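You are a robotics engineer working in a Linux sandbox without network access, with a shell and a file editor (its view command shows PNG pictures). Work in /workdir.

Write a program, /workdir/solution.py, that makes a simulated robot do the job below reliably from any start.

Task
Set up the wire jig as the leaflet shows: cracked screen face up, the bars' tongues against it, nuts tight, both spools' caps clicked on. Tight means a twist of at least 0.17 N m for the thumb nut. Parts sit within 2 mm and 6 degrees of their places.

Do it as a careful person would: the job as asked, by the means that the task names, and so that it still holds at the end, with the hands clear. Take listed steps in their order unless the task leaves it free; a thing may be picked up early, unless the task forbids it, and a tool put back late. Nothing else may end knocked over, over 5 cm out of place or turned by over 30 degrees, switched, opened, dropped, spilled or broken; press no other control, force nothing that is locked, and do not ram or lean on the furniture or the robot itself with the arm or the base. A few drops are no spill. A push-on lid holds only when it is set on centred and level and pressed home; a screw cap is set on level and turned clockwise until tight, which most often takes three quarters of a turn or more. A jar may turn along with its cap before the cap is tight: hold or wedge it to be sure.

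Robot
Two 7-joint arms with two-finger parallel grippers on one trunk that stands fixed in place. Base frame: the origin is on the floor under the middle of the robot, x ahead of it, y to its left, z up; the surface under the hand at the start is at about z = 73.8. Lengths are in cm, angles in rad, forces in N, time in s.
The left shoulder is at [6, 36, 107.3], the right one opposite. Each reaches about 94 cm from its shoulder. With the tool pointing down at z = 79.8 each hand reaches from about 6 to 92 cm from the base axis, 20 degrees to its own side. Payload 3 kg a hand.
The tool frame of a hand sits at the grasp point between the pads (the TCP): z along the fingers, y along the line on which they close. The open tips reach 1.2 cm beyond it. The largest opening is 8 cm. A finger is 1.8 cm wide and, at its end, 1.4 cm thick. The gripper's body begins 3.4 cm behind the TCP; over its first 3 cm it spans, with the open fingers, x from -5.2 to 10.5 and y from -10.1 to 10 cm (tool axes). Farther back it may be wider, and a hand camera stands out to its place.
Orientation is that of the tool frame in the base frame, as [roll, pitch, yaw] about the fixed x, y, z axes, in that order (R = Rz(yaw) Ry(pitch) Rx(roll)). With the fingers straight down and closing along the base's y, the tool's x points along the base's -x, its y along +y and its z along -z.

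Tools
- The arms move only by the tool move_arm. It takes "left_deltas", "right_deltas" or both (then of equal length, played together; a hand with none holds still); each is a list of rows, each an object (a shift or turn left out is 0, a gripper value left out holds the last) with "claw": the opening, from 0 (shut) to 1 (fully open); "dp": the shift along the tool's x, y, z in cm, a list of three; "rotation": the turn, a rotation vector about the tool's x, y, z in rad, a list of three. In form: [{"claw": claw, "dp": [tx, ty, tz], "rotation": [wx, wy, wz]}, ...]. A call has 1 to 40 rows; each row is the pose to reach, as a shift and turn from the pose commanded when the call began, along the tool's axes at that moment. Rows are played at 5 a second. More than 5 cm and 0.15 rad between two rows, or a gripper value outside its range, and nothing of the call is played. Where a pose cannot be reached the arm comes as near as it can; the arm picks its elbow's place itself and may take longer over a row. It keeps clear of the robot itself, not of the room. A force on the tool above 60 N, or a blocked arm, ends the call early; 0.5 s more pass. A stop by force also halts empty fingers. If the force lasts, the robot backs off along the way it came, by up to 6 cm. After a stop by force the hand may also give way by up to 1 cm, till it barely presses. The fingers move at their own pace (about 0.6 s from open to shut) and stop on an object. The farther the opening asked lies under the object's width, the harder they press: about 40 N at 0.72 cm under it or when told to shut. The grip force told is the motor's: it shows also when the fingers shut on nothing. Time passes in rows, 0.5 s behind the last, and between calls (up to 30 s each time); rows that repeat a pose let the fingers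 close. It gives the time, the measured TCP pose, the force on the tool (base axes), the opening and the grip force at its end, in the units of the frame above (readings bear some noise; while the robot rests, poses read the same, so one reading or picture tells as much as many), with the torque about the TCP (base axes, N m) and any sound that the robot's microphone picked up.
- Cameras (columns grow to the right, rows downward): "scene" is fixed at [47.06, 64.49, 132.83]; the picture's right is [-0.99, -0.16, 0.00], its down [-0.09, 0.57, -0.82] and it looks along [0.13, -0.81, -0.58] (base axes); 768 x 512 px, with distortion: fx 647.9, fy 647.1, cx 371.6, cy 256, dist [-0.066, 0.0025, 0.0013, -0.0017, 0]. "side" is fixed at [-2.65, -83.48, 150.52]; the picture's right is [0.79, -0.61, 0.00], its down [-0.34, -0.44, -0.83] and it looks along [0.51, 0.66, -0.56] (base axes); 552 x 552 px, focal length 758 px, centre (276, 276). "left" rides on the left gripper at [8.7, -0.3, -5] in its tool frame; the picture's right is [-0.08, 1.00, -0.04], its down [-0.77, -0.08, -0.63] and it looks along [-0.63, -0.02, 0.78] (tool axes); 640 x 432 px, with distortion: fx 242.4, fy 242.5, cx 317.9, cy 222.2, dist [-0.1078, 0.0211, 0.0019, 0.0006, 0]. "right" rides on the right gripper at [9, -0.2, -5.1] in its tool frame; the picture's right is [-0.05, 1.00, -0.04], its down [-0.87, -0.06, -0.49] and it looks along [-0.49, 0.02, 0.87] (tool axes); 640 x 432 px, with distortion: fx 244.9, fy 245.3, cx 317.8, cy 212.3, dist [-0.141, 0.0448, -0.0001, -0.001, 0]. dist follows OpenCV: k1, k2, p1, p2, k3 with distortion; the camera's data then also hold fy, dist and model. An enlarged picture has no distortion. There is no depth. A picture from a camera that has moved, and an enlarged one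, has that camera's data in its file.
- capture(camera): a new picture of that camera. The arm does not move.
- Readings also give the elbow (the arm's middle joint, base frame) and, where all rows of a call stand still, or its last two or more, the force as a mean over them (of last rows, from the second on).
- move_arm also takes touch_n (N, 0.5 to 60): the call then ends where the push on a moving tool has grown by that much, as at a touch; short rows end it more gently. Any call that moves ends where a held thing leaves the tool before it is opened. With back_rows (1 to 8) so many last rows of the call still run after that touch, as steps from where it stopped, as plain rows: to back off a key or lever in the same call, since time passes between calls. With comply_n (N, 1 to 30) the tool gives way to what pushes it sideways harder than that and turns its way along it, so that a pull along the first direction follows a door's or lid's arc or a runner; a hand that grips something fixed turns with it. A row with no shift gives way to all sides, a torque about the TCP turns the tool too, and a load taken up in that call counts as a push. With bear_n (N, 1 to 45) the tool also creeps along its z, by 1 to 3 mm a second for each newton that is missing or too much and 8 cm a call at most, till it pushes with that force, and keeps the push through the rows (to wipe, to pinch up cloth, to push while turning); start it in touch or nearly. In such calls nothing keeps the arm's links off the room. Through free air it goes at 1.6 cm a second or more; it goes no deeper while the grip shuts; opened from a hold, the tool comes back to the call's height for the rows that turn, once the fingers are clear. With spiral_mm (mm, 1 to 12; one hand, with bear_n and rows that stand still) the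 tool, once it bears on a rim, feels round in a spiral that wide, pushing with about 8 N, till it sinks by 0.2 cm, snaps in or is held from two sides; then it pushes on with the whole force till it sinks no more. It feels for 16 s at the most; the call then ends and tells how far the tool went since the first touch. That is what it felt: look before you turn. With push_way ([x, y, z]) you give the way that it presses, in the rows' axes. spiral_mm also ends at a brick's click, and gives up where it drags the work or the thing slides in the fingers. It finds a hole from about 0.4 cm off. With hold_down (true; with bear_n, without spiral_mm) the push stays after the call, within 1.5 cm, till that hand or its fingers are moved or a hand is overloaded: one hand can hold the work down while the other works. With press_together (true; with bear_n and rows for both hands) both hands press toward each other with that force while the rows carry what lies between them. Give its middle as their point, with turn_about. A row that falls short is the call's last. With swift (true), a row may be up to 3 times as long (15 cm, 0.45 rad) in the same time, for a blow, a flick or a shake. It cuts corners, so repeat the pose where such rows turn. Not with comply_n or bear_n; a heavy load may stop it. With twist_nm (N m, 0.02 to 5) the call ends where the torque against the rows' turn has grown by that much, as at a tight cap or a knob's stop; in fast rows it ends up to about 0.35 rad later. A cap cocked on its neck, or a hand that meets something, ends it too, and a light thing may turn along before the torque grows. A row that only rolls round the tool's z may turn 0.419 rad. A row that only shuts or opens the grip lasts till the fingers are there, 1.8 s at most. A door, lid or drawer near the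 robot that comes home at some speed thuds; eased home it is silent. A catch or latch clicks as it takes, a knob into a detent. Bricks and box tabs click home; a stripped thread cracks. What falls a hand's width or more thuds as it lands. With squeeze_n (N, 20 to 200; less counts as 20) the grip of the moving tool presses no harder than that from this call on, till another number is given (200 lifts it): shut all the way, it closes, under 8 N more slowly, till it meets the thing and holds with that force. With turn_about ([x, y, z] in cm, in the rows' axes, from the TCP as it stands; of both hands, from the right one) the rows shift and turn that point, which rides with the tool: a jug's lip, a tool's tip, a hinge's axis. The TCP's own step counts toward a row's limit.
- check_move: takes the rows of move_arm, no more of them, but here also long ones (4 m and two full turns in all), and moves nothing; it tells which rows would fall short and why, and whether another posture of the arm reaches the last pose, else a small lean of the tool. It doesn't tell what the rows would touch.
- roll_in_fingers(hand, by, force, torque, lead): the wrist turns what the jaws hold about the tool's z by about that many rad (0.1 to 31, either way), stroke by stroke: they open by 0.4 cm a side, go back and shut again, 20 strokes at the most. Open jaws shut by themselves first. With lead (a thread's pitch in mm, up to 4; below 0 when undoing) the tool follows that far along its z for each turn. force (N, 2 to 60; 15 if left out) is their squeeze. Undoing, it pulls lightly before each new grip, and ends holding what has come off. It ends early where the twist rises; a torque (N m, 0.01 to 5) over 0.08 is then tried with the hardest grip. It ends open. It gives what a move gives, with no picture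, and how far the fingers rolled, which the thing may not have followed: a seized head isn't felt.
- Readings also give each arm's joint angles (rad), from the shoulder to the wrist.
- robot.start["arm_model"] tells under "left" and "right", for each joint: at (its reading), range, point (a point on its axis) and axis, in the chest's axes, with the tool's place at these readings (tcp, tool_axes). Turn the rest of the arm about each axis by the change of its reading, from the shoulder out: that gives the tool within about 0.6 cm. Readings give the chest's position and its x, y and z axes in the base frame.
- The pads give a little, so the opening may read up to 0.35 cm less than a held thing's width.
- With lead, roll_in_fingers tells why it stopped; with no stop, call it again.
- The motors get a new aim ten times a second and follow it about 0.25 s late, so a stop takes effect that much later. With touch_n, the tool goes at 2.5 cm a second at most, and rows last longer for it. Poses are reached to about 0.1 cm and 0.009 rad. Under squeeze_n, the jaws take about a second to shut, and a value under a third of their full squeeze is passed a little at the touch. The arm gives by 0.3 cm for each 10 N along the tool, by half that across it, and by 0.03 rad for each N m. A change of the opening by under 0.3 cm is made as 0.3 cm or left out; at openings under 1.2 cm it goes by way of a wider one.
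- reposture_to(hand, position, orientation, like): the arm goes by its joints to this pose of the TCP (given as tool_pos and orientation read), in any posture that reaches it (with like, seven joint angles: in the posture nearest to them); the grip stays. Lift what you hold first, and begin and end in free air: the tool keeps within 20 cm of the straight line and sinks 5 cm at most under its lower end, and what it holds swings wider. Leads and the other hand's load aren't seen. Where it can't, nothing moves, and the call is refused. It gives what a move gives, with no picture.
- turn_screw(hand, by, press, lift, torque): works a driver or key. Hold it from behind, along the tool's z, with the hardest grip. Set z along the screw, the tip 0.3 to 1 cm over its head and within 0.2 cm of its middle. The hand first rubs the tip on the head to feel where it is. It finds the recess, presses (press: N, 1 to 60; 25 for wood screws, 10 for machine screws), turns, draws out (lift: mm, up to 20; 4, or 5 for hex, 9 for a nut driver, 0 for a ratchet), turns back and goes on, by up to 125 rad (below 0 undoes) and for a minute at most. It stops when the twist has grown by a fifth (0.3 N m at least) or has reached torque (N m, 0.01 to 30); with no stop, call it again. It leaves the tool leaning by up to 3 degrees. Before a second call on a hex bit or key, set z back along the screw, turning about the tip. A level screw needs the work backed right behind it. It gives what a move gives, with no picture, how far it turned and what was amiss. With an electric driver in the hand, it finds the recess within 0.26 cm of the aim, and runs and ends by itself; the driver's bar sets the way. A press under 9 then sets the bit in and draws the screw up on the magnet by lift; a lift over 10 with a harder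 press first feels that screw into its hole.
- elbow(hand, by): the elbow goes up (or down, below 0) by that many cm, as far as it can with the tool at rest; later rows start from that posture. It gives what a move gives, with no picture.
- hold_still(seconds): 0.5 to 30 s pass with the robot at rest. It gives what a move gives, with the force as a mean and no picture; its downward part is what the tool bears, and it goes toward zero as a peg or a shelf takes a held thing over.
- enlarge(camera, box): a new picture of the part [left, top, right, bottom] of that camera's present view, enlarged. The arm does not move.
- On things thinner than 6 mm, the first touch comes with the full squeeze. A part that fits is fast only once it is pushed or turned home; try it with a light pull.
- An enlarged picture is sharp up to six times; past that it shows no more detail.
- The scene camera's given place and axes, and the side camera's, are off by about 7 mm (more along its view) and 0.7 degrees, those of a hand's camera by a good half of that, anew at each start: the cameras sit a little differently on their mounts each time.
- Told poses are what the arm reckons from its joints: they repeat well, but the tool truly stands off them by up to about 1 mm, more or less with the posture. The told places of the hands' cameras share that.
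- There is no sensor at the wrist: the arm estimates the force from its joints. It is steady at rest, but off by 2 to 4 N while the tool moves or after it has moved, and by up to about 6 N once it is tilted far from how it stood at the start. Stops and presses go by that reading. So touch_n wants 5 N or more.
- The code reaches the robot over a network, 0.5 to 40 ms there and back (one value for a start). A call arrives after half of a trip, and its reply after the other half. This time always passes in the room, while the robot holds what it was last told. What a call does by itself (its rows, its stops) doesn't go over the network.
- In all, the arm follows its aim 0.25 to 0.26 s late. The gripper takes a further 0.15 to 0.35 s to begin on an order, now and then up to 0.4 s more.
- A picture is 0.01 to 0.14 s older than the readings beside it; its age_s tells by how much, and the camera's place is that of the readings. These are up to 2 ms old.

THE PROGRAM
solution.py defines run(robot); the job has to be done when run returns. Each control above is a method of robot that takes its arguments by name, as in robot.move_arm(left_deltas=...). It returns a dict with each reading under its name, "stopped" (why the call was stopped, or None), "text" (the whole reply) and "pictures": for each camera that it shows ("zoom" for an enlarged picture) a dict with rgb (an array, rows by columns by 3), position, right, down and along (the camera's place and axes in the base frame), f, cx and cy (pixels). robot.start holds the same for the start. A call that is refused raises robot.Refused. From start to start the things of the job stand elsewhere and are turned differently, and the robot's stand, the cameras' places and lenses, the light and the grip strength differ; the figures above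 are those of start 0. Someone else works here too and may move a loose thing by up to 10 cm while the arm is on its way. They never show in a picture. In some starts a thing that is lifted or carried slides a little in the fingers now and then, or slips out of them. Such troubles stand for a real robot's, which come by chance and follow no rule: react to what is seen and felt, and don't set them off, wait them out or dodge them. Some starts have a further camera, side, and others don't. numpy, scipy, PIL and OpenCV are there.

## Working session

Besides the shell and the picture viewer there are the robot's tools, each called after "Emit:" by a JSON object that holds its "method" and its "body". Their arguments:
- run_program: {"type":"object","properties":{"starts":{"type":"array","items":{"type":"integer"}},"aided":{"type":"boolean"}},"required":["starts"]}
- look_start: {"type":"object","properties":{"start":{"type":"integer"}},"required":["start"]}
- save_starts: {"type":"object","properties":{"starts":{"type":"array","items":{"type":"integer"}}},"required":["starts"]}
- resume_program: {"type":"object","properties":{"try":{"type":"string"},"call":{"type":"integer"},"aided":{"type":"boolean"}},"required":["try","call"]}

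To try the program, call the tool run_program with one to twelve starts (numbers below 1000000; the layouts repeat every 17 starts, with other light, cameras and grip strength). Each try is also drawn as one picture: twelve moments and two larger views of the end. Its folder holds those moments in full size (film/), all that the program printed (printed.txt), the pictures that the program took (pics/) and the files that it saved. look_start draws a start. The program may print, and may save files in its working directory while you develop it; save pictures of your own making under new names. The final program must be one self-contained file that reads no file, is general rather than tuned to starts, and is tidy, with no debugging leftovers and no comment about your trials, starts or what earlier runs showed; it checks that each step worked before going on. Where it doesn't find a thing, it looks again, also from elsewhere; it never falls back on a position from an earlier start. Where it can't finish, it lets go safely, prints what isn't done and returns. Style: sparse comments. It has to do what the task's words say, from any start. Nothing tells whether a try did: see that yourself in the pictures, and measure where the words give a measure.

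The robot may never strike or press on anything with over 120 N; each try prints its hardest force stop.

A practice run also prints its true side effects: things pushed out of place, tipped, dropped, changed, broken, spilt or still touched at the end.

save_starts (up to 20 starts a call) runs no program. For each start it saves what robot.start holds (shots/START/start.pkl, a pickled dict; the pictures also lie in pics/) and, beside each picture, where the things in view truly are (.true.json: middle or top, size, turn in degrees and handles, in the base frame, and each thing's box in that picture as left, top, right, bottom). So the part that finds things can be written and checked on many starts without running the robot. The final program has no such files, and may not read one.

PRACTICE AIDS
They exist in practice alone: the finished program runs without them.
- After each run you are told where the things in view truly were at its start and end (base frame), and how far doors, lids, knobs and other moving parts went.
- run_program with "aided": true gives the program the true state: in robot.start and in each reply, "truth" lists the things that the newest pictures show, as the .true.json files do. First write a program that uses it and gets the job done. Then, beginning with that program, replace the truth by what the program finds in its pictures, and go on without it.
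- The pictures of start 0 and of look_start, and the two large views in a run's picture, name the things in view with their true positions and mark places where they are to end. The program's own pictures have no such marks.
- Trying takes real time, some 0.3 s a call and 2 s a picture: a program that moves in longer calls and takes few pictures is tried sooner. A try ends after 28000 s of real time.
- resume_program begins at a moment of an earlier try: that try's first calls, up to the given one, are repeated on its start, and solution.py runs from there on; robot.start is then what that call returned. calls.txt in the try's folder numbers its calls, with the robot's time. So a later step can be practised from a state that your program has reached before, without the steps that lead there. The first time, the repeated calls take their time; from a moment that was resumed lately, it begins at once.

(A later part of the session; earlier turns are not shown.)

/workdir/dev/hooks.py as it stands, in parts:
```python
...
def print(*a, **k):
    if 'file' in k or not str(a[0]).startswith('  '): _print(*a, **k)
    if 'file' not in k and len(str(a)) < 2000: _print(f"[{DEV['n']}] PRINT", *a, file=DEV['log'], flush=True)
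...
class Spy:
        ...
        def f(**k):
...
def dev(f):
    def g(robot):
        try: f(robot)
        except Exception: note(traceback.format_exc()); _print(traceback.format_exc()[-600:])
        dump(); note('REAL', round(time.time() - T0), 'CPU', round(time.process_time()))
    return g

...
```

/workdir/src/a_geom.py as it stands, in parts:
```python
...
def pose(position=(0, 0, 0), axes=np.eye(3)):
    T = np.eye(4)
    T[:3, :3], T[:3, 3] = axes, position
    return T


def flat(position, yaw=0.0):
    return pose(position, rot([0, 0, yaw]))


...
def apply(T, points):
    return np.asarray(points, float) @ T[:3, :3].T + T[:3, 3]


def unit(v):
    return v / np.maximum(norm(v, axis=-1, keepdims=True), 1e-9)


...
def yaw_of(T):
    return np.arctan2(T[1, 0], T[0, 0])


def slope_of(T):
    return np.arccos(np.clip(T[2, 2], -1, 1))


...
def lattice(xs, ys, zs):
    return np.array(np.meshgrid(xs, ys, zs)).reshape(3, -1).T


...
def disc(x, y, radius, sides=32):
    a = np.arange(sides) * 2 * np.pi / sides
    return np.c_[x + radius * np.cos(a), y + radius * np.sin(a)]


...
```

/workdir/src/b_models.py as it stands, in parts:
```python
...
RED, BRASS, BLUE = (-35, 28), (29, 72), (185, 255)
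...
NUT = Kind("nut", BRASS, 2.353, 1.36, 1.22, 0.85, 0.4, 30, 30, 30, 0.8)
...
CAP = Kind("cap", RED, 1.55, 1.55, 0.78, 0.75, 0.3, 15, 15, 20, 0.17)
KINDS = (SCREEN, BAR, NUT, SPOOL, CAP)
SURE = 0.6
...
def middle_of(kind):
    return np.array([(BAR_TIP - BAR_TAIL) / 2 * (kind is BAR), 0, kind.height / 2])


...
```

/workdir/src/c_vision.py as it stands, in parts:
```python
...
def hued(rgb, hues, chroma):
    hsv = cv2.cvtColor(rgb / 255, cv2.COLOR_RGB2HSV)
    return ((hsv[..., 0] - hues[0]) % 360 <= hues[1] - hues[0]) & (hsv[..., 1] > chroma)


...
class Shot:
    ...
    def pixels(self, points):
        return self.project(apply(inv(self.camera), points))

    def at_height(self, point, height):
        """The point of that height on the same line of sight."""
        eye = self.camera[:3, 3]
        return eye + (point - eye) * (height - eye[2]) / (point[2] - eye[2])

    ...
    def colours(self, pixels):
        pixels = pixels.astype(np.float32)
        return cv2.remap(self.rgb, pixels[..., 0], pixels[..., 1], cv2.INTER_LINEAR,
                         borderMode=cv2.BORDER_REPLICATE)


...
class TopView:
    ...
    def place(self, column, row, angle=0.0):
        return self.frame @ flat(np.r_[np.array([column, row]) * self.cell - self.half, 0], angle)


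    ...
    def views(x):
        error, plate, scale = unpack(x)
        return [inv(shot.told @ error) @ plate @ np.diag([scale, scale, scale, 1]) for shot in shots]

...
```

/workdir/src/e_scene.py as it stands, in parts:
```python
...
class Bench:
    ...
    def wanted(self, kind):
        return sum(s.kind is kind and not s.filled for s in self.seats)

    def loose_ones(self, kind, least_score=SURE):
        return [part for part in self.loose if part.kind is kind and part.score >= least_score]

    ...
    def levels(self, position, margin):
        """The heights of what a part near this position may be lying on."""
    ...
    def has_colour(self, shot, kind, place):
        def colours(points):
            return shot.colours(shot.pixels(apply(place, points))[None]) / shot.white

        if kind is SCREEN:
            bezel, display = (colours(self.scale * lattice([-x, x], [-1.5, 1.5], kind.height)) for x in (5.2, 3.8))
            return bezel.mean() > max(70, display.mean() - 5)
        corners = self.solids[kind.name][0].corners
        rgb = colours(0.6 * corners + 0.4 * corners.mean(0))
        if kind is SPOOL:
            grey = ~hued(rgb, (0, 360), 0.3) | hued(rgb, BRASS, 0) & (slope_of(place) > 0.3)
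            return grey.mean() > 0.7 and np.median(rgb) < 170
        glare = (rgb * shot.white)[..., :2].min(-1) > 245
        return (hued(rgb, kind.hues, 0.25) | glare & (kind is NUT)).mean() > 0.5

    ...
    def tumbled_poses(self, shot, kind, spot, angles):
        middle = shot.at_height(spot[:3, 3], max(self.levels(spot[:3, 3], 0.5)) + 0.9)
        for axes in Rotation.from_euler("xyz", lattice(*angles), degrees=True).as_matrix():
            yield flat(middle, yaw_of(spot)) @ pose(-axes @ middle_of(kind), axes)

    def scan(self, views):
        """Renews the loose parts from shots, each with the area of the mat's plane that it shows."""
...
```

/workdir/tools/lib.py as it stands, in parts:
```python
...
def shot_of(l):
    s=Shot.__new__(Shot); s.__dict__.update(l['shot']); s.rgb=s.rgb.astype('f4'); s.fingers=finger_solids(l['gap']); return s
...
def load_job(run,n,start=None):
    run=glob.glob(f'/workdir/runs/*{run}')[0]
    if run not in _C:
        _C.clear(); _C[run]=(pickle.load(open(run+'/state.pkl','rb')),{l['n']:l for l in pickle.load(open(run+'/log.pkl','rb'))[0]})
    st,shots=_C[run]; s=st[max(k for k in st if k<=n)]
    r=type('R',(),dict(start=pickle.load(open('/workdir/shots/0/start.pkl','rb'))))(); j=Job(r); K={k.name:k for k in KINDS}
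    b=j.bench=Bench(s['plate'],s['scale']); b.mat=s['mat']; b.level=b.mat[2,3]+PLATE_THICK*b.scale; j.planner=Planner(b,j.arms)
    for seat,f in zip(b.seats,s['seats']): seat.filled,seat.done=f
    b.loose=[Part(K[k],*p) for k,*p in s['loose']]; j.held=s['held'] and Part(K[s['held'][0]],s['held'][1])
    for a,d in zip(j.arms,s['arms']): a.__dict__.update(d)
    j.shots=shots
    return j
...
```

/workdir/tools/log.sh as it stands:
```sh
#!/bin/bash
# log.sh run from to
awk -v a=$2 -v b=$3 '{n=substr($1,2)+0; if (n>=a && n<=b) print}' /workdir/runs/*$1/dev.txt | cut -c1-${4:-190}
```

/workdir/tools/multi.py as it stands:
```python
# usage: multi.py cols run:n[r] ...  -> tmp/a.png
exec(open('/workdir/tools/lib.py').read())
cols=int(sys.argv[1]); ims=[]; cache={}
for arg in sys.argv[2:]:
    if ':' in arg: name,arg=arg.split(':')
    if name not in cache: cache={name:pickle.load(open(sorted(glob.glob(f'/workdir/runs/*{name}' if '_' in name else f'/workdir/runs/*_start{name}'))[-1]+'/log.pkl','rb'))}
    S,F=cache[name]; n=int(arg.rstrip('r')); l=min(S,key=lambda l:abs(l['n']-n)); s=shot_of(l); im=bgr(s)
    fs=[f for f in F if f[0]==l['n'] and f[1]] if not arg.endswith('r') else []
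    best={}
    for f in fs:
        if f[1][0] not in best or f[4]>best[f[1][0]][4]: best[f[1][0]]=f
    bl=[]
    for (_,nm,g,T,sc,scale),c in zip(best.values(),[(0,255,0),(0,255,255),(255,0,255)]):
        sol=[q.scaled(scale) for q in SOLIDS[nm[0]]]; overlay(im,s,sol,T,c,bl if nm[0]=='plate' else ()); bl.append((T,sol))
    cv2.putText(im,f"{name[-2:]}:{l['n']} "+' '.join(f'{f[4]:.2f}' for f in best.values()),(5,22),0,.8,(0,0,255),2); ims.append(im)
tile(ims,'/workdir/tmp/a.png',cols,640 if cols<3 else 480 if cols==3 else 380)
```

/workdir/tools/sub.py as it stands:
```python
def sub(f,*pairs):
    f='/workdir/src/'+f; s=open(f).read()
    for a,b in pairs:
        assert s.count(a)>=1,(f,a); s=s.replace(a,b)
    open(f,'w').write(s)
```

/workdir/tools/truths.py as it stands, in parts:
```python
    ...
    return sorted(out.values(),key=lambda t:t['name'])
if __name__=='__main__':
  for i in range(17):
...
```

View /workdir/tmp/a.png

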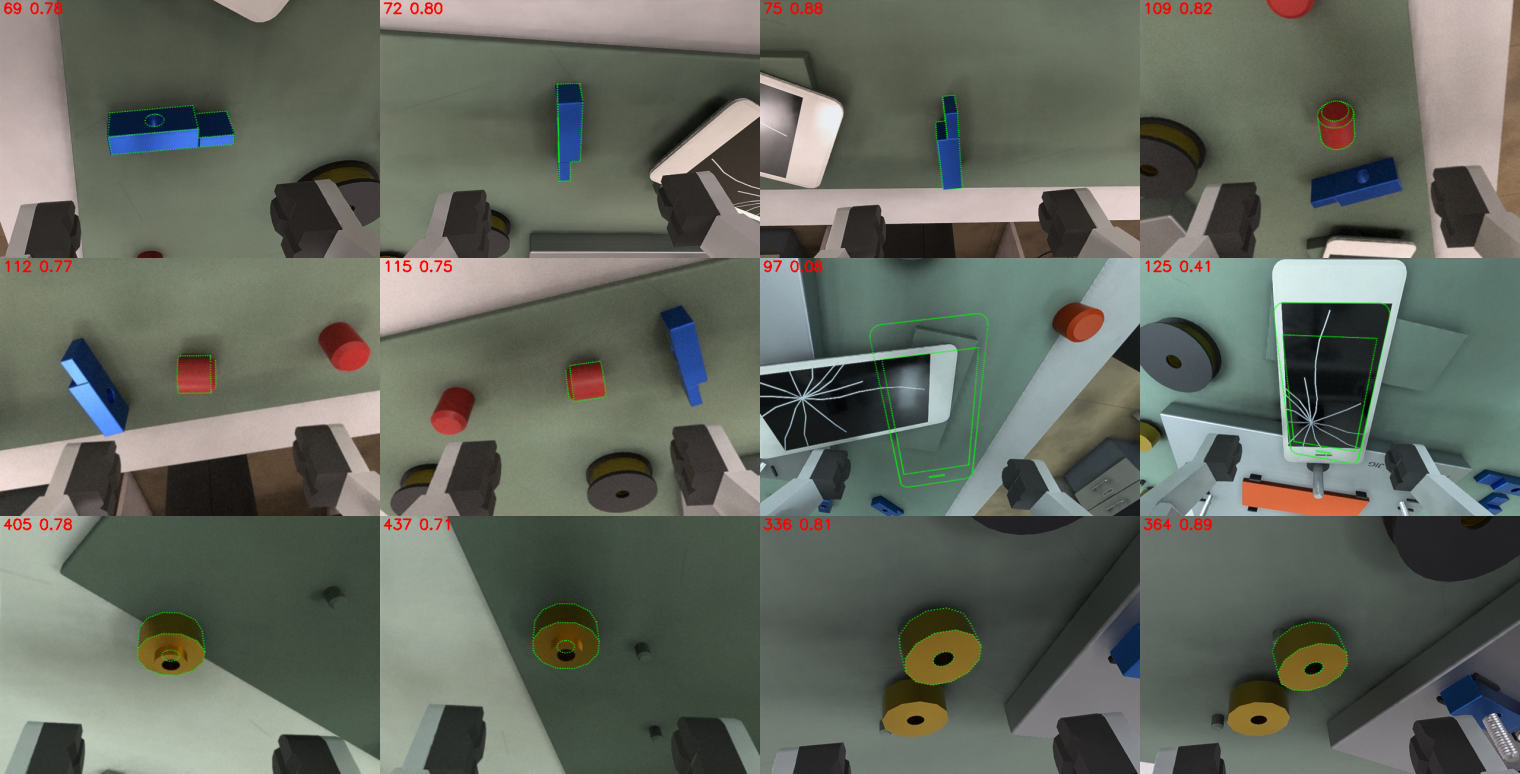

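```bash
cd /workdir && ls runs | tail -22 && cat > tmp/t2.py <<'E'
exec(open('tools/lib.py').read())
import os
for run in sorted(glob.glob('runs/02[02]_*')):
    S,F=pickle.load(open(run+'/log.pkl','rb')); S={l['n']:l for l in S}; out=[]
    for n,nm,g,T,sc,scale in F:
        if nm==['nut'] and n in S and sc>0.4:
            s=shot_of(S[n]); c=lambda p:(s.colours(s.pixels(apply(T,p))[None])/s.white)
            b=c(np.array([[0,0,1.36*scale]])); f=c(np.c_[disc(0,0,.8,8),np.full(8,1.36*scale)])
            out.append(f"{n}:{b.max()/f.max(-1).mean():.2f}{'B' if hued(b,BRASS,.25).all() else ''}")
    print(run,*out)
E
python tmp/t2.py
```

```text
017_start0
018_start0
019_start16
020_start0
020_start1
020_start2
020_start6
021_start1
022_start10
022_start11
022_start12
022_start14
022_start15
022_start3
022_start4
022_start5
022_start6
022_start7
022_start8
022_start9
023_start15
024_start0
runs/020_start0 171:0.18B 177:0.34 180:0.28 187:0.95B 190:0.91B 234:0.93 237:0.12B 243:0.26 246:0.28 253:0.39B 256:0.86B 300:0.99 303:0.12 309:0.33 312:0.29 319:0.84B 322:0.67B 366:0.72 369:0.11B 375:0.20 378:0.19 385:0.42 388:0.61B 432:1.06
runs/020_start1 250:0.22B 261:0.12B 267:0.21 270:0.15 277:0.31 280:0.42B 339:0.95 343:0.19 354:0.12B 360:0.22 363:0.20 370:0.60B 373:0.52B 442:1.04 446:0.19B 452:0.39 455:0.33 462:0.96B 465:0.87B 517:0.76 520:0.18B 526:0.22 529:0.27 536:0.50B 539:0.70B 591:0.78
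runs/020_start2 168:0.15B 174:0.27 177:0.33 184:0.29B 187:0.49B 232:0.76 235:0.13B 241:0.23 244:0.24 251:0.53B 254:0.60B 302:0.91 305:0.14B 311:0.31 314:0.25 321:0.30B 324:0.41B 365:0.76 369:0.17B 375:0.19 378:0.23 385:0.53B 388:0.74B 433:0.97
runs/020_start6
runs/022_start10 207:0.18B 213:0.46 216:0.40 223:0.86B 246:0.25B 251:0.91B 257:0.49 260:0.51 267:1.17B 290:0.27 295:0.97B 301:0.52 304:0.47 311:1.03B 334:0.28B 339:0.95B 345:0.42 348:0.48 355:1.05B 378:0.26 383:0.99B 389:0.47 392:0.42 399:1.22B 422:0.29B 427:0.93B 433:0.39 436:0.40 443:0.95B 466:0.24 471:1.07B 477:0.46B 480:0.45B 487:1.01B
runs/022_start11 173:0.11B 179:0.24 182:0.24 189:0.20B 192:0.52B 236:1.28 239:0.10 245:0.19 248:0.18 255:0.64B 258:0.52B 302:1.13 305:0.13B 311:0.21 314:0.21 321:0.30B 324:0.45B 368:0.97 373:0.14B 405:1.19B
runs/022_start12
runs/022_start14
runs/022_start15 181:0.14B 193:0.12B 199:0.25B 202:0.21B 209:0.19B 212:0.35B 284:0.93 287:0.93 299:1.17 304:0.11
runs/022_start3 159:0.08B 165:0.23 168:0.19 175:0.28B 178:0.34B 226:0.57 229:0.09B 235:0.17 238:0.18 245:0.51B 248:0.44B 304:1.08 337:0.19 343:0.38 346:0.34 353:0.74B 356:0.77B 412:0.79 417:0.09B 423:0.17 426:0.17 433:0.49B 456:0.75B 459:0.84B 507:0.92
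runs/022_start4 270:0.13B 276:0.36 279:0.38B 286:1.04B 309:0.35B 312:0.38B 371:0.99 376:0.23B 382:0.17 385:0.21B 392:0.40B 415:0.26B 418:0.40B 424:0.13 427:0.15 435:0.43B 458:1.18B 463:0.30B 469:0.11 472:0.22B 479:0.41B 502:0.97B 507:0.42B 513:0.17B 516:0.16 523:0.47B 546:1.06B 551:0.41B 557:0.20B 560:0.14 567:0.47B 590:1.00B 595:0.45B 622:1.12B 627:0.43B 633:0.18 636:0.14 643:0.43B
runs/022_start5 182:0.20B 188:0.42 191:0.44 198:0.86B 221:0.26 226:1.02B 232:0.62 235:0.60B 242:0.96B 265:0.27 270:0.81B 276:0.49 279:0.45 286:1.11B 309:0.30 314:0.89B 320:0.54 323:0.57 330:1.17B 353:0.30B 359:1.05B 392:0.30 397:0.84B 403:0.59 406:0.56 413:1.02B 436:0.33 441:0.84B 447:0.55 450:0.47 457:1.12B
runs/022_start6 171:0.13B 183:0.09B 189:0.21B 192:0.16B 199:0.32B 224:0.37B 227:0.36B 233:0.19B 236:0.13 243:0.30B 268:0.36B 271:0.36B 277:0.24B
runs/022_start7 239:0.17B 245:0.44B 248:0.37 255:0.95B 258:1.01B 317:1.01 320:0.15B 326:0.26 329:0.24 336:0.49B 339:1.03B 394:1.00 397:0.16B 403:0.47B 406:0.48B 413:1.00B 416:0.90B 476:1.13 479:0.14B 485:0.27 488:0.18 495:0.52B 498:0.76B 542:0.88
runs/022_start8 203:0.10B 215:0.09B 221:0.19B 252:0.07B 258:0.21B 261:0.23B 268:0.18B 271:0.41B 308:0.66 313:0.18B 325:0.09B 331:0.19B 334:0.17 341:0.58B 344:0.34B 392:1.20 397:0.13 403:0.28B 406:0.28B 437:0.15B 443:0.30B 446:0.18 453:0.77B 456:0.90B 493:1.16 496:0.11B 502:0.12B 505:0.12B 512:0.60B 515:0.67B 566:1.22
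runs/022_start9 189:0.21B 201:0.09B 207:0.19 210:0.26B 217:0.23B 220:0.41B 264:0.92 269:0.26B 281:0.08B 287:0.17 290:0.17 297:0.45B 300:0.35B 344:1.08 349:0.14B 355:0.36 358:0.32 365:0.87B 368:0.83B 412:0.89 415:0.17B 421:0.30B 424:0.23B 431:0.52B 434:0.76B 478:0.97
```

```bash
cd /workdir && cat > tmp/t2.py <<'E'
exec(open('tools/lib.py').read())
import os
for run in sorted(glob.glob('runs/02[02]_*')):
    S,F=pickle.load(open(run+'/log.pkl','rb')); S={l['n']:l for l in S}; out=[]
    for n,nm,g,T,sc,scale in F:
        if nm==['nut'] and n in S and sc>0.4:
            s=shot_of(S[n]); c=lambda p:np.ptp(s.colours(s.pixels(apply(T,p))[None])/s.white,axis=-1)[0]
            b=c(np.array([[0,0,1.36*scale]])); f=c(np.c_[disc(0,0,.5,8),np.full(8,1.36*scale)])
            out.append(f"{b[0]/np.median(f):.1f}")
    print(run,*out)
E
python tmp/t2.py; grep -n "SURVEY\|PRINT Tr" runs/022_start4/dev.txt | head -8 | cut -c1-400;  grep -n "SURVEY\|PRINT Tr" runs/022_start12/dev.txt | head -8 | cut -c1-400; python tools/multi.py 3 4:112r 4:113r 4:116r 4:117r 4:121r 4:122r
```

```text
runs/020_start0 0.2 0.4 0.3 0.9 0.9 0.1 0.2 0.3 0.4 0.4 0.8 0.1 0.2 0.4 0.3 0.9 0.7 0.1 0.1 0.3 0.2 0.4 0.7 0.1
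runs/020_start1 0.3 0.2 0.3 0.2 0.4 0.5 0.1 0.2 0.2 0.3 0.2 0.6 0.6 0.1 0.2 0.5 0.4 1.0 0.9 0.0 0.2 0.3 0.3 0.6 0.8 0.0
runs/020_start2 0.2 0.4 0.4 0.4 0.6 0.1 0.2 0.3 0.3 0.6 0.7 0.1 0.2 0.4 0.3 0.4 0.5 0.1 0.2 0.2 0.3 0.6 0.8 0.0
runs/020_start6
runs/022_start10 0.2 0.5 0.5 0.9 0.3 0.9 0.6 0.6 1.1 0.4 1.0 0.6 0.5 1.0 0.4 1.0 0.5 0.5 1.0 0.4 1.0 0.5 0.5 1.2 0.4 1.0 0.5 0.5 1.0 0.3 1.1 0.5 0.5 1.0
runs/022_start11 0.1 0.3 0.3 0.3 0.6 0.1 0.1 0.3 0.2 0.7 0.6 0.1 0.2 0.3 0.3 0.4 0.5 0.1 0.2 1.1
runs/022_start12
runs/022_start14
runs/022_start15 0.2 0.2 0.4 0.3 0.3 0.4 0.1 0.0 0.1 0.2
runs/022_start3 0.1 0.3 0.3 0.4 0.4 0.1 0.1 0.2 0.2 0.6 0.5 0.1 0.2 0.5 0.4 0.9 0.8 0.0 0.1 0.2 0.2 0.5 0.8 0.9 0.0
runs/022_start4 0.2 0.5 0.4 1.1 0.4 0.4 0.1 0.3 0.2 0.3 0.5 0.3 0.5 0.2 0.2 0.5 1.2 0.4 0.2 0.3 0.5 1.1 0.5 0.2 0.2 0.6 1.1 0.5 0.3 0.2 0.5 1.0 0.5 1.1 0.5 0.3 0.2 0.5
runs/022_start5 0.2 0.5 0.5 0.9 0.3 1.0 0.6 0.6 0.9 0.3 0.9 0.5 0.5 1.1 0.4 0.9 0.6 0.6 1.1 0.4 1.1 0.4 0.9 0.6 0.6 1.0 0.4 0.9 0.6 0.5 1.1
runs/022_start6 0.2 0.1 0.4 0.2 0.6 0.5 0.5 0.3 0.2 0.4 0.5 0.5 0.4
runs/022_start7 0.2 0.5 0.5 1.0 1.0 0.1 0.2 0.3 0.3 0.6 1.0 0.1 0.2 0.5 0.6 1.0 0.9 0.1 0.2 0.3 0.2 0.6 0.9 0.1
runs/022_start8 0.1 0.1 0.3 0.1 0.3 0.3 0.3 0.5 0.1 0.2 0.1 0.3 0.3 0.6 0.4 0.1 0.2 0.4 0.4 0.2 0.4 0.3 0.9 1.0 0.0 0.1 0.2 0.2 0.7 0.8 0.1
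runs/022_start9 0.2 0.1 0.3 0.3 0.3 0.5 0.0 0.3 0.1 0.2 0.2 0.5 0.4 0.1 0.2 0.4 0.4 0.9 0.9 0.1 0.2 0.4 0.3 0.6 0.8 0.1
27:[57] SURVEY 1.0042 13 bar[79.9, 8.1, 75.3]0.95 bar[61.2, 11.1, 75.3]0.88 bar[68.5, 10.9, 75.2]0.83 bar[73.5, 11.3, 75.2]0.57 cap[50.2, -21.3, 75.3]0.91 cap[50.2, -10.9, 75.3]0.87 nut[76.5, -24.2, 75.3]0.90 nut[65.8, -20.5, 75.3]0.85 nut[64.7, -30.9, 75.3]0.85 nut[75.4, -32.7, 75.3]0.81 screen[56.8, -4.7, 76.1]1.00 spool[58.6, -15.1, 75.3]0.90 spool[59.8, -27.8, 75.3]0.74
37:[66] PRINT Trouble: the right arm did not get through (stopped in row 14 (right hand): the held thing left the tool; the commanded pose is now the measured one)
50:[89] SURVEY 1.0042 12 bar[80.0, 8.2, 75.3]0.97 bar[73.6, 11.3, 75.2]0.92 bar[61.2, 11.1, 75.3]0.88 bar[68.5, 10.9, 75.2]0.83 cap[50.2, -21.3, 75.3]0.91 cap[50.2, -10.9, 75.3]0.89 nut[64.7, -30.9, 75.3]1.00 nut[76.5, -24.2, 75.3]0.90 nut[75.4, -32.7, 75.3]0.85 nut[65.8, -20.6, 75.3]0.73 screen[57.3, -5.0, 77.3]1.00 spool[58.6, -15.1, 75.3]0.90
57:[97] PRINT Trouble: the screen is no longer where it lay
75:[117] SURVEY 1.0042 13 bar[80.0, 8.2, 75.3]0.97 bar[61.1, 11.1, 75.3]0.92 bar[73.6, 11.3, 75.2]0.92 bar[68.5, 10.9, 75.2]0.83 cap[50.2, -21.4, 75.3]1.00 cap[50.2, -10.9, 75.3]0.93 nut[64.7, -30.9, 75.3]1.00 nut[76.5, -24.2, 75.3]0.90 nut[65.8, -20.6, 75.3]0.90 nut[75.4, -32.7, 75.3]0.86 screen[61.9, -7.1, 75.3]0.62 spool[59.8, -27.8, 75.3]0.90 spool[58.6, -15.1, 75.3]0.90
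82:[125] PRINT Trouble: the screen is no longer where it lay
92:[145] SURVEY 1.0042 13 bar[80.0, 8.2, 75.3]0.97 bar[61.1, 11.1, 75.3]0.92 bar[73.6, 11.3, 75.2]0.92 bar[68.5, 10.9, 75.2]0.83 cap[50.2, -21.4, 75.3]1.00 cap[50.2, -10.9, 75.3]0.93 nut[76.5, -24.2, 75.3]0.90 nut[65.8, -20.6, 75.3]0.90 nut[75.4, -32.7, 75.3]0.86 nut[64.7, -30.9, 75.3]0.62 screen[59.6, -6.5, 76.2]0.84 spool[59.8, -27.8, 75.3]0.90 spool[58.6, -15.1, 75.3]0.90
242:[286] PRINT Trouble: the nut does not sit right
27:[57] SURVEY 0.9814 13 bar[68.9, 3.2, 74.3]0.94 bar[59.3, 5.0, 74.2]0.92 bar[64.3, 7.8, 74.2]0.91 bar[55.4, 10.7, 74.2]0.76 cap[44.5, -20.6, 74.2]0.74 cap[40.5, -31.9, 74.2]0.64 nut[58.1, -39.3, 74.2]0.88 nut[68.0, -28.4, 74.2]0.81 nut[62.7, -36.5, 74.2]0.81 nut[54.8, -29.3, 74.2]0.75 screen[48.0, -11.1, 74.9]1.00 spool[52.7, -34.0, 74.2]0.86 spool[46.6, -26.4, 74.2]0.80
51:[81] PRINT Trouble: the left arm did not get through (stopped in row 23 (left hand): the held thing left the tool; the commanded pose is now the measured one)
72:[104] SURVEY 0.9814 13 bar[59.3, 5.0, 74.2]0.99 bar[55.3, 10.8, 74.2]0.99 bar[69.0, 3.5, 74.3]0.97 bar[64.3, 7.8, 74.2]0.91 cap[44.5, -20.7, 74.3]0.81 cap[40.7, -31.9, 74.2]0.77 nut[58.1, -39.3, 74.2]0.88 nut[68.4, -28.5, 74.3]0.86 nut[62.7, -36.5, 74.2]0.81 nut[55.0, -29.3, 74.2]0.78 screen[62.6, -12.5, 76.1]0.91 spool[46.7, -26.6, 74.3]0.88 spool[52.7, -34.0, 74.2]0.86
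83:[107] PRINT Trouble: the plate is no longer where it lay
101:[127] SURVEY 0.9814 13 bar[59.3, 5.0, 74.2]0.99 bar[55.3, 10.8, 74.2]0.99 bar[69.0, 3.5, 74.3]0.97 bar[64.3, 7.8, 74.2]0.91 cap[44.4, -20.6, 74.2]0.81 cap[40.7, -31.9, 74.2]0.77 nut[58.1, -39.3, 74.2]0.88 nut[68.0, -28.4, 74.2]0.88 nut[54.8, -29.3, 74.2]0.85 nut[62.6, -36.5, 74.2]0.81 screen[62.5, -12.7, 76.0]1.00 spool[52.6, -34.0, 74.2]0.90 spool[46.7, -26.6, 74.3]0.88
178:[171] PRINT Trouble: the bar does not sit right
196:[191] SURVEY 0.9814 12 bar[59.3, 5.0, 74.2]0.99 bar[55.3, 10.8, 74.2]0.99 bar[69.0, 3.5, 74.3]0.97 bar[66.0, -4.2, 75.6]0.68 cap[44.4, -20.6, 74.2]0.81 cap[40.7, -31.9, 74.2]0.77 nut[54.9, -29.2, 74.2]1.00 nut[58.1, -39.3, 74.2]0.88 nut[68.0, -28.4, 74.2]0.88 nut[62.6, -36.5, 74.2]0.81 spool[52.6, -34.0, 74.2]0.90 spool[46.7, -26.6, 74.3]0.88
261:[249] PRINT Trouble: the plate is no longer where it lay
```

View /workdir/tmp/a.png

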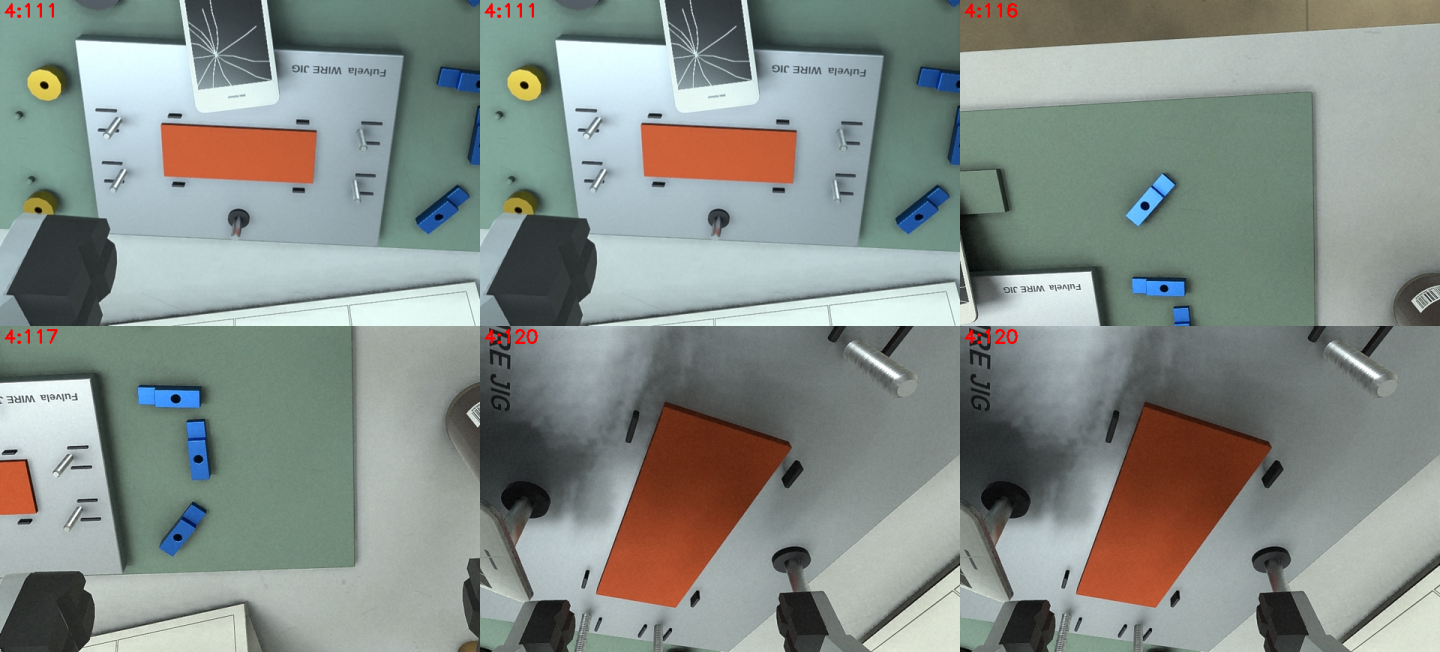

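```bash
cd /workdir && tools/log.sh 022_start4 60 100 170; python tools/multi.py 3 4:61r 4:73r 4:82r 4:83r 4:92r 4:97r 4:110r 4:125r 4:138r
```

```text
[60] travel/move R16 t 114.5 [56.83, -4.75, 80.74] F [1.0, -0.2, 1.1] T 0.09 g 7.93 0.0 J 0.1 0.6 0.4 1.8 
[62]    part screen 1.00 [56.875 -4.716 76.01 ] d [ 0.03  -0.011 -0.066] r [ 0.   0.2 -0. ] True
[62] PLAN screen 3.5 right pitch 8 w 5.7 at [56.875 -4.716 76.01 ] to [72.478 -7.213 77.011]
[63] pick/move R1 t 117.6 [56.91, -4.78, 79.21] F [0.5, -0.6, 1.4] T 0.13 g 6.53 0.0 J 0.1 0.6 0.4 1.8 
[64] pick/feel R6 touch_n=8 t 119.3 [56.94, -4.77, 77.12] F [0.7, -0.8, 1.2] T 0.13 g 6.53 0.1 J 0.1 0.7 0.4 1.8 
[65] pick/set_gap R2 squeeze_n=20 t 120.8 [56.93, -4.78, 77.14] F [0.1, -0.2, 1.0] T 0.12 g 5.62 17.9 J 0.1 0.7 0.4 1.8 
[66] travel/move R24 t 124.1 [65.61, -6.0, 82.54] F [-0.3, -1.2, 1.9] T 0.12 g 4.5 0.1 J -0.0 0.8 0.6 0.5 stopped in row 14 (right hand): the held thing left the tool
[66] PRINT Trouble: the right arm did not get through (stopped in row 14 (right hand): the held thing left the tool; the commanded pose is now the measured one)
[67] rise/move R1 t 124.8 [65.64, -6.05, 83.02] F [1.4, -1.0, -0.2] T 0.04 g 2.56 0.0 J -0.0 0.8 0.6 0.5 
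[68] travel/move R13 t 128.0 [57.2, -4.86, 79.15] F [-0.3, -0.4, 1.8] T 0.02 g 0.0 25.3 J -0.1 0.8 0.7 -0.5 
[69] lay_down/feel R8 touch_n=6 t 129.5 [57.23, -4.8, 78.38] F [0.7, -0.4, 3.0] T -0.01 g 0.0 25.3 J -0.1 0.8 0.7 -0.4 stopped in row 5 (right hand): touch
[70] let_go/set_gap R2 t 130.8 [57.21, -4.87, 78.49] F [-1.1, -0.3, 3.6] T 0.01 g 0.99 0.0 J -0.1 0.8 0.7 -0.4 
[71] rise/move R1 t 131.6 [57.21, -4.94, 81.84] F [2.2, -1.1, -0.9] T 0.14 g 1.0 0.0 J -0.1 0.7 0.7 -0.5 
[72] travel/move R17 t 135.5 [67.43, -5.89, 104.36] F [0.0, -0.8, 1.1] T -0.02 g 7.97 0.1 J 0.0 0.7 0.6 0.7 
[75]    fit ['plate'] 0.77 [72.414 -7.183 76.659] d [ 0.014 -0.005  0.019] r [-0. -0. -0.]
[76] travel/move R9 t 139.2 [68.88, -32.41, 104.46] F [0.7, -0.5, 1.9] T -0.09 g 7.97 0.0 J -0.4 0.5 0.5 0.3 
[80] travel/move R8 t 144.6 [71.86, -10.53, 104.38] F [-0.2, -1.8, 0.6] T 0.0 g 7.97 0.0 J 0.0 0.8 0.6 0.6 
[84] rise/move R1 t 150.7 [71.8, -10.55, 104.39] F [-0.4, -0.2, 0.4] T 0.05 g 7.97 0.1 J 0.0 0.8 0.6 0.6 
[85] park/move R13 t 153.8 [40.0, -47.93, 107.78] F [-0.1, -0.4, 0.2] T 0.13 g 7.97 0.1 J -0.6 -0.6 0.2 -0.5 
[86] travel/move L15 t 158.1 [72.43, 11.16, 103.8] F [-0.1, -2.7, 0.4] T 0.15 g 7.93 0.0 J 0.3 0.8 0.1 0.2 
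[89] SURVEY 1.0042 12 bar[80.0, 8.2, 75.3]0.97 bar[73.6, 11.3, 75.2]0.92 bar[61.2, 11.1, 75.3]0.88 bar[68.5, 10.9, 75.2]0.83 cap[50.2, -21.3, 75.3]0.91 cap[50.2, -10.9, 7
[90] travel/move L13 t 166.5 [72.54, -7.61, 81.19] F [0.1, -0.4, 1.8] T 0.05 g 7.63 0.1 J 0.4 1.1 0.3 -0.7 
[92]    fit ['plate'] 0.75 [72.487 -7.226 76.566] d [ 0.073 -0.043 -0.094] r [ 0.   0.  -0.1]
[92] PRINT   sits cracked screen 0.24 [ 0.029  0.142 -0.034] [ 0.008 -0.062 -0.042]
[93] rise/move L6 t 169.4 [72.38, -7.51, 102.03] F [0.3, 0.1, 0.9] T 0.07 g 7.63 0.0 J 0.4 0.9 0.3 -0.7 
[94] park/move L17 t 174.1 [40.21, 48.03, 107.89] F [-1.2, -4.0, -0.9] T 0.32 g 7.63 0.0 J -0.2 -0.6 -0.1 -0.3 
[95] travel/move R16 t 177.9 [57.34, -5.0, 81.73] F [1.3, -1.4, 0.2] T 0.11 g 7.97 0.1 J 0.0 0.6 0.5 -0.7 
[97] PRINT Trouble: the screen is no longer where it lay
[98] let_go/set_gap R2 t 180.1 [57.33, -5.0, 81.73] F [1.2, -1.4, 0.2] T 0.1 g 7.97 0.1 J 0.0 0.6 0.5 -0.7 
[99] rise/move R1 t 180.8 [57.38, -5.1, 85.19] F [1.1, -1.3, -0.3] T -0.07 g 7.97 0.1 J -0.0 0.6 0.6 -0.7 
[100] travel/move R17 t 184.7 [67.31, -5.96, 104.51] F [-1.1, -0.2, 0.8] T -0.07 g 7.97 0.1 J 0.2 0.6 0.3 0.6 
```

View /workdir/tmp/a.png

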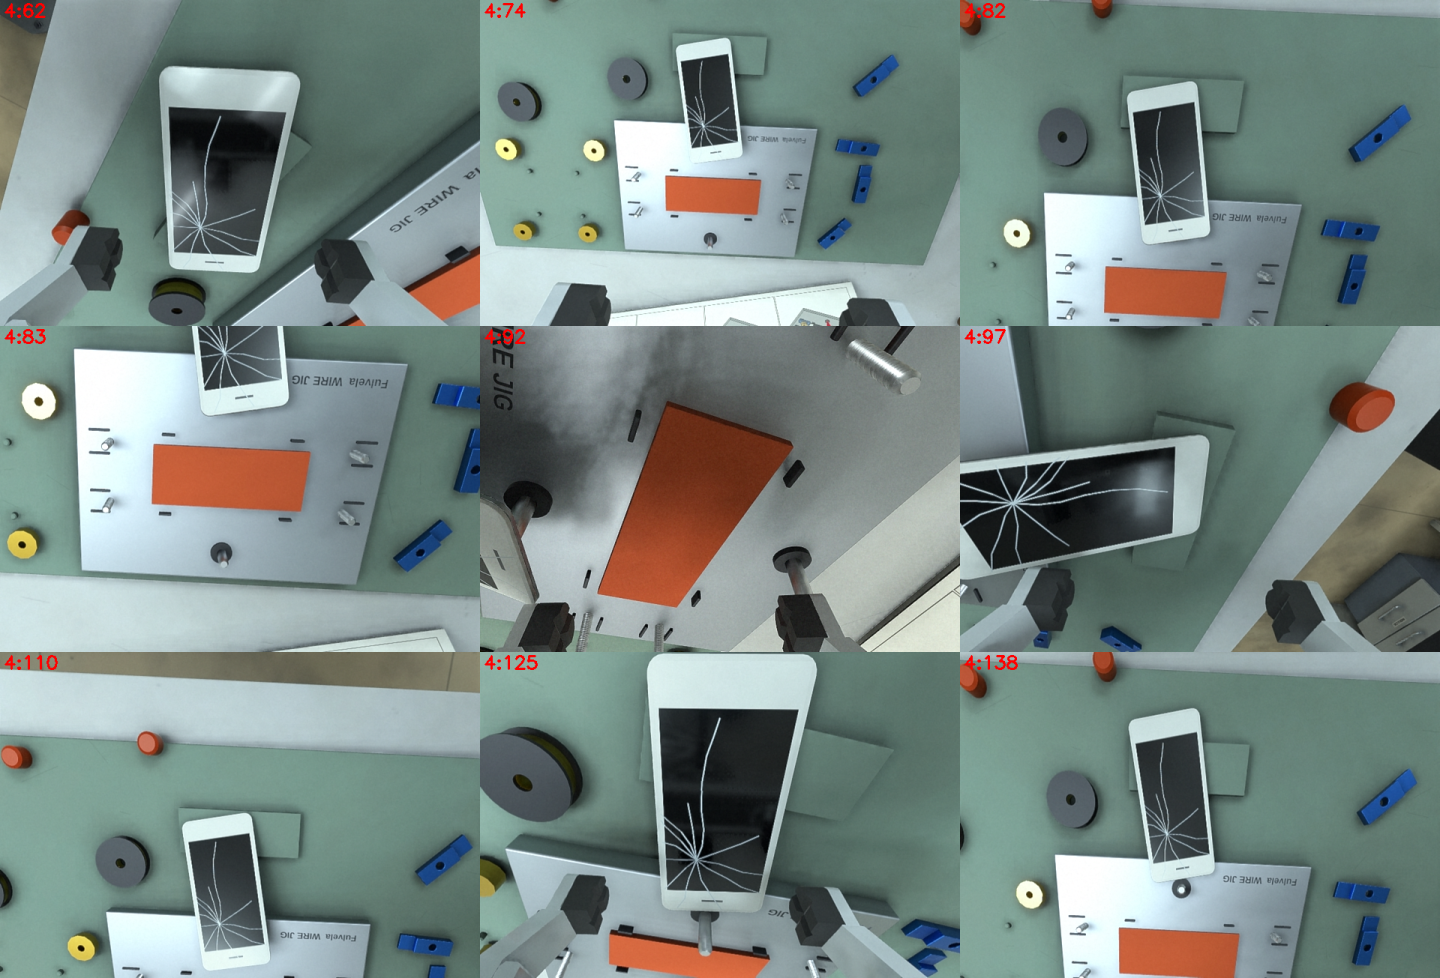

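```bash
cd /workdir && cat > tmp/p.py <<'E'
exec(open('/workdir/tools/sub.py').read())
sub('e_scene.py',
('''        middle = shot.at_height(spot[:3, 3], max(self.levels(spot[:3, 3], 0.5)) + 0.9)
        for axes in Rotation.from_euler("xyz", lattice(*angles), degrees=True).as_matrix():
            yield flat(middle, yaw_of(spot)) @ pose(-axes @ middle_of(kind), axes)
''','''        levels = self.levels(spot[:3, 3], kind.radius / 2)
        for level in sorted({min(levels), max(levels)}):
            middle = flat(shot.at_height(spot[:3, 3], level + 0.9), yaw_of(spot))
            for axes in Rotation.from_euler("xyz", lattice(*angles), degrees=True).as_matrix():
                yield middle @ pose(-axes @ middle_of(kind), axes)
'''),
('''        glare = (rgb''','''        facing = unit(shot.camera[:3, 3] - place[:3, 3]) @ place[:3, 2]
        if kind in (NUT, CAP) and abs(facing) > 0.5 and place[2, 3] < self.level + 0.6:
            end = np.c_[np.vstack([(0, 0), disc(0, 0, 0.5, 8)]), np.full(9, self.scale * kind.height * (facing > 0))]
            middle, *ring = np.ptp(colours(end)[0], axis=1)
            if (middle < 0.65 * np.median(ring)) != (kind is NUT or facing < 0):
                return False
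        glare = (rgb'''))
E
python tmp/p.py; cat > tmp/t3.py <<'E'
exec(open('tools/lib.py').read())
def surveys(run):
    d=glob.glob(f'runs/*{run}')[0]
    return [(int(l[1:l.index(']')]),l) for l in open(d+'/dev.txt') if ' SURVEY ' in l]
def rescan(run,n):
    j=load_job(run,n-1); b=j.bench; ns=[k for k in sorted(j.shots) if k<=n][-6:]; views=[]
    for i,k in enumerate(ns):
        x=0 if i//2==1 else -22*(1 if j.shots[k]['hand']=='left' else -1)
        views.append((shot_of(j.shots[k]),b.mat@pose([x,(-15,3)[i%2],0]),(16,11)))
    t=time.time(); b.scan(views)
    print(run,n,f'{time.time()-t:.0f}s','missing',{k.name:b.wanted(k)-len(b.loose_ones(k)) for k in KINDS if b.wanted(k)!=len(b.loose_ones(k))},'min',round(min([1]+[p.score for p in b.loose if p.score>=SURE]),2),*[f"{p.kind.name}{p.middle.round(1).tolist()}{p.score:.2f}" for p in b.loose if p.score<SURE or slope_of(p.pose)>0.1],flush=True)
    return j,views
if __name__=='__main__':
  for run in sys.argv[1:]:
    for n,l in surveys(run)[:4]: rescan(run,n)
E
python tmp/t3.py 024_start0 022_start4 022_start11 022_start15 022_start12 020_start1 022_start14 > tmp/o1 2>&1 & python tmp/t3.py 020_start0 020_start2 020_start6 022_start3 022_start5 022_start7 022_start8 022_start9 022_start10 > tmp/o2 2>&1; wait; cat tmp/o1 tmp/o2
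```

```text
024_start0 148 11s missing {'bar': 1, 'cap': 1} min 0.7 bar[82.4, 13.0, 74.7]0.89 bar[50.0, -9.8, 75.3]0.45 cap[49.3, -14.3, 75.3]0.45 cap[71.2, 3.2, 76.5]0.23 cap[69.5, -7.4, 76.5]0.21 cap[68.0, 2.9, 76.5]0.19
022_start4 57 13s missing {'bar': 1} min 0.74 bar[73.0, 11.4, 75.7]0.57 bar[70.9, 11.3, 76.2]0.45 bar[69.0, 11.8, 75.7]0.23
022_start4 89 13s missing {'spool': 1} min 0.63 screen[61.3, -6.0, 75.4]0.63 spool[59.8, -27.8, 75.9]0.50 spool[65.0, -4.9, 75.9]0.42 spool[62.6, -5.3, 75.9]0.31 spool[65.7, -7.1, 77.3]0.28
022_start4 117 12s missing {} min 0.62 screen[61.9, -7.1, 75.4]0.62
022_start4 145 14s missing {'nut': 1, 'cap': 1} min 0.76 cap[50.5, -20.6, 76.2]0.45 nut[66.9, 4.3, 77.4]0.23 cap[74.4, -2.4, 77.4]0.20 cap[73.0, -12.3, 77.4]0.19 cap[70.1, -11.9, 77.4]0.18
022_start11 57 14s missing {} min 0.73
022_start11 397 3s missing {'spool': 1} min 0.68 spool[60.5, -3.5, 75.6]0.45 spool[40.4, 9.1, 75.3]0.45 spool[64.1, 24.1, 77.6]0.30 spool[67.6, 60.6, 75.0]0.24
022_start11 429 3s missing {'nut': 1} min 0.64 nut[40.8, 4.9, 75.3]0.45 nut[41.8, -4.2, 75.3]0.45 nut[75.3, -2.8, 75.9]0.45 nut[38.5, 22.9, 75.3]0.45
022_start11 457 3s missing {} min 0.68
022_start15 57 11s missing {} min 0.71
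022_start15 279 2s missing {} min 0.79
022_start15 328 3s missing {} min 0.77
022_start15 356 2s missing {} min 0.71
022_start12 57 10s missing {} min 0.64
022_start12 104 10s missing {} min 0.74
022_start12 127 10s missing {} min 0.71
022_start12 191 6s missing {'cap': 2} min 0.68
020_start1 54 10s missing {'spool': 1} min 0.73 spool[58.3, -20.4, 75.8]0.54 spool[47.1, -10.0, 75.5]0.45 spool[49.5, 5.2, 75.5]0.45 spool[52.1, 20.4, 75.5]0.45
020_start1 124 6s missing {} min 0.76
020_start1 190 7s missing {} min 0.62
020_start1 630 1s missing {} min 0.83
022_start14 57 10s missing {} min 0.66 bar[90.4, 19.8, 74.5]0.91
022_start14 182 9s missing {} min 0.68 bar[90.7, 19.9, 74.0]0.92
022_start14 207 9s missing {} min 0.68 bar[90.4, 19.8, 74.5]0.92
022_start14 232 9s missing {} min 0.79 bar[90.4, 19.8, 74.5]0.93
020_start0 54 12s missing {} min 0.7 bar[82.5, 13.0, 74.7]0.89
020_start2 54 13s missing {} min 0.64
020_start2 491 0s missing {} min 0.66
020_start6 54 11s missing {} min 0.68
020_start6 73 11s missing {'spool': 1} min 0.74 spool[67.5, -14.8, 75.6]0.52 spool[62.2, 8.2, 76.3]0.31 spool[76.4, -0.1, 77.0]0.29 spool[63.5, 11.2, 76.3]0.23
022_start3 57 12s missing {} min 0.7
022_start3 329 3s missing {'spool': 1} min 0.74 spool[54.1, -11.9, 75.8]0.56 spool[62.5, 13.6, 77.7]0.36 spool[49.0, 7.9, 76.4]0.26 spool[63.3, 7.8, 77.7]0.24
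022_start3 453 3s missing {'nut': 1} min 0.81 nut[61.6, 0.9, 77.1]0.58
022_start5 57 12s missing {} min 0.67 bar[75.5, 5.2, 75.1]0.92
022_start5 218 2s missing {'cap': 2} min 0.6
022_start5 262 3s missing {'nut': 1} min 0.74 nut[67.5, -3.0, 76.6]0.45
022_start5 306 3s missing {'nut': 1, 'cap': 2} min 0.69 nut[56.7, -37.5, 75.5]0.45 nut[66.8, -1.9, 76.9]0.45
022_start7 57 10s missing {} min 0.72
022_start7 123 7s missing {} min 0.65
022_start8 57 11s missing {} min 0.76
022_start8 139 8s missing {} min 0.78
022_start8 244 3s missing {} min 0.77
022_start8 429 3s missing {} min 0.71
022_start9 57 11s missing {} min 0.66
022_start10 57 10s missing {} min 0.72
022_start10 179 8s missing {} min 0.73
022_start10 243 2s missing {'nut': 1} min 0.85 nut[72.3, 1.6, 77.2]0.50 nut[40.8, -12.6, 75.5]0.45 nut[42.3, 3.1, 75.5]0.45
022_start10 287 2s missing {'nut': 2} min 0.82 nut[71.3, 0.9, 77.2]0.58
```

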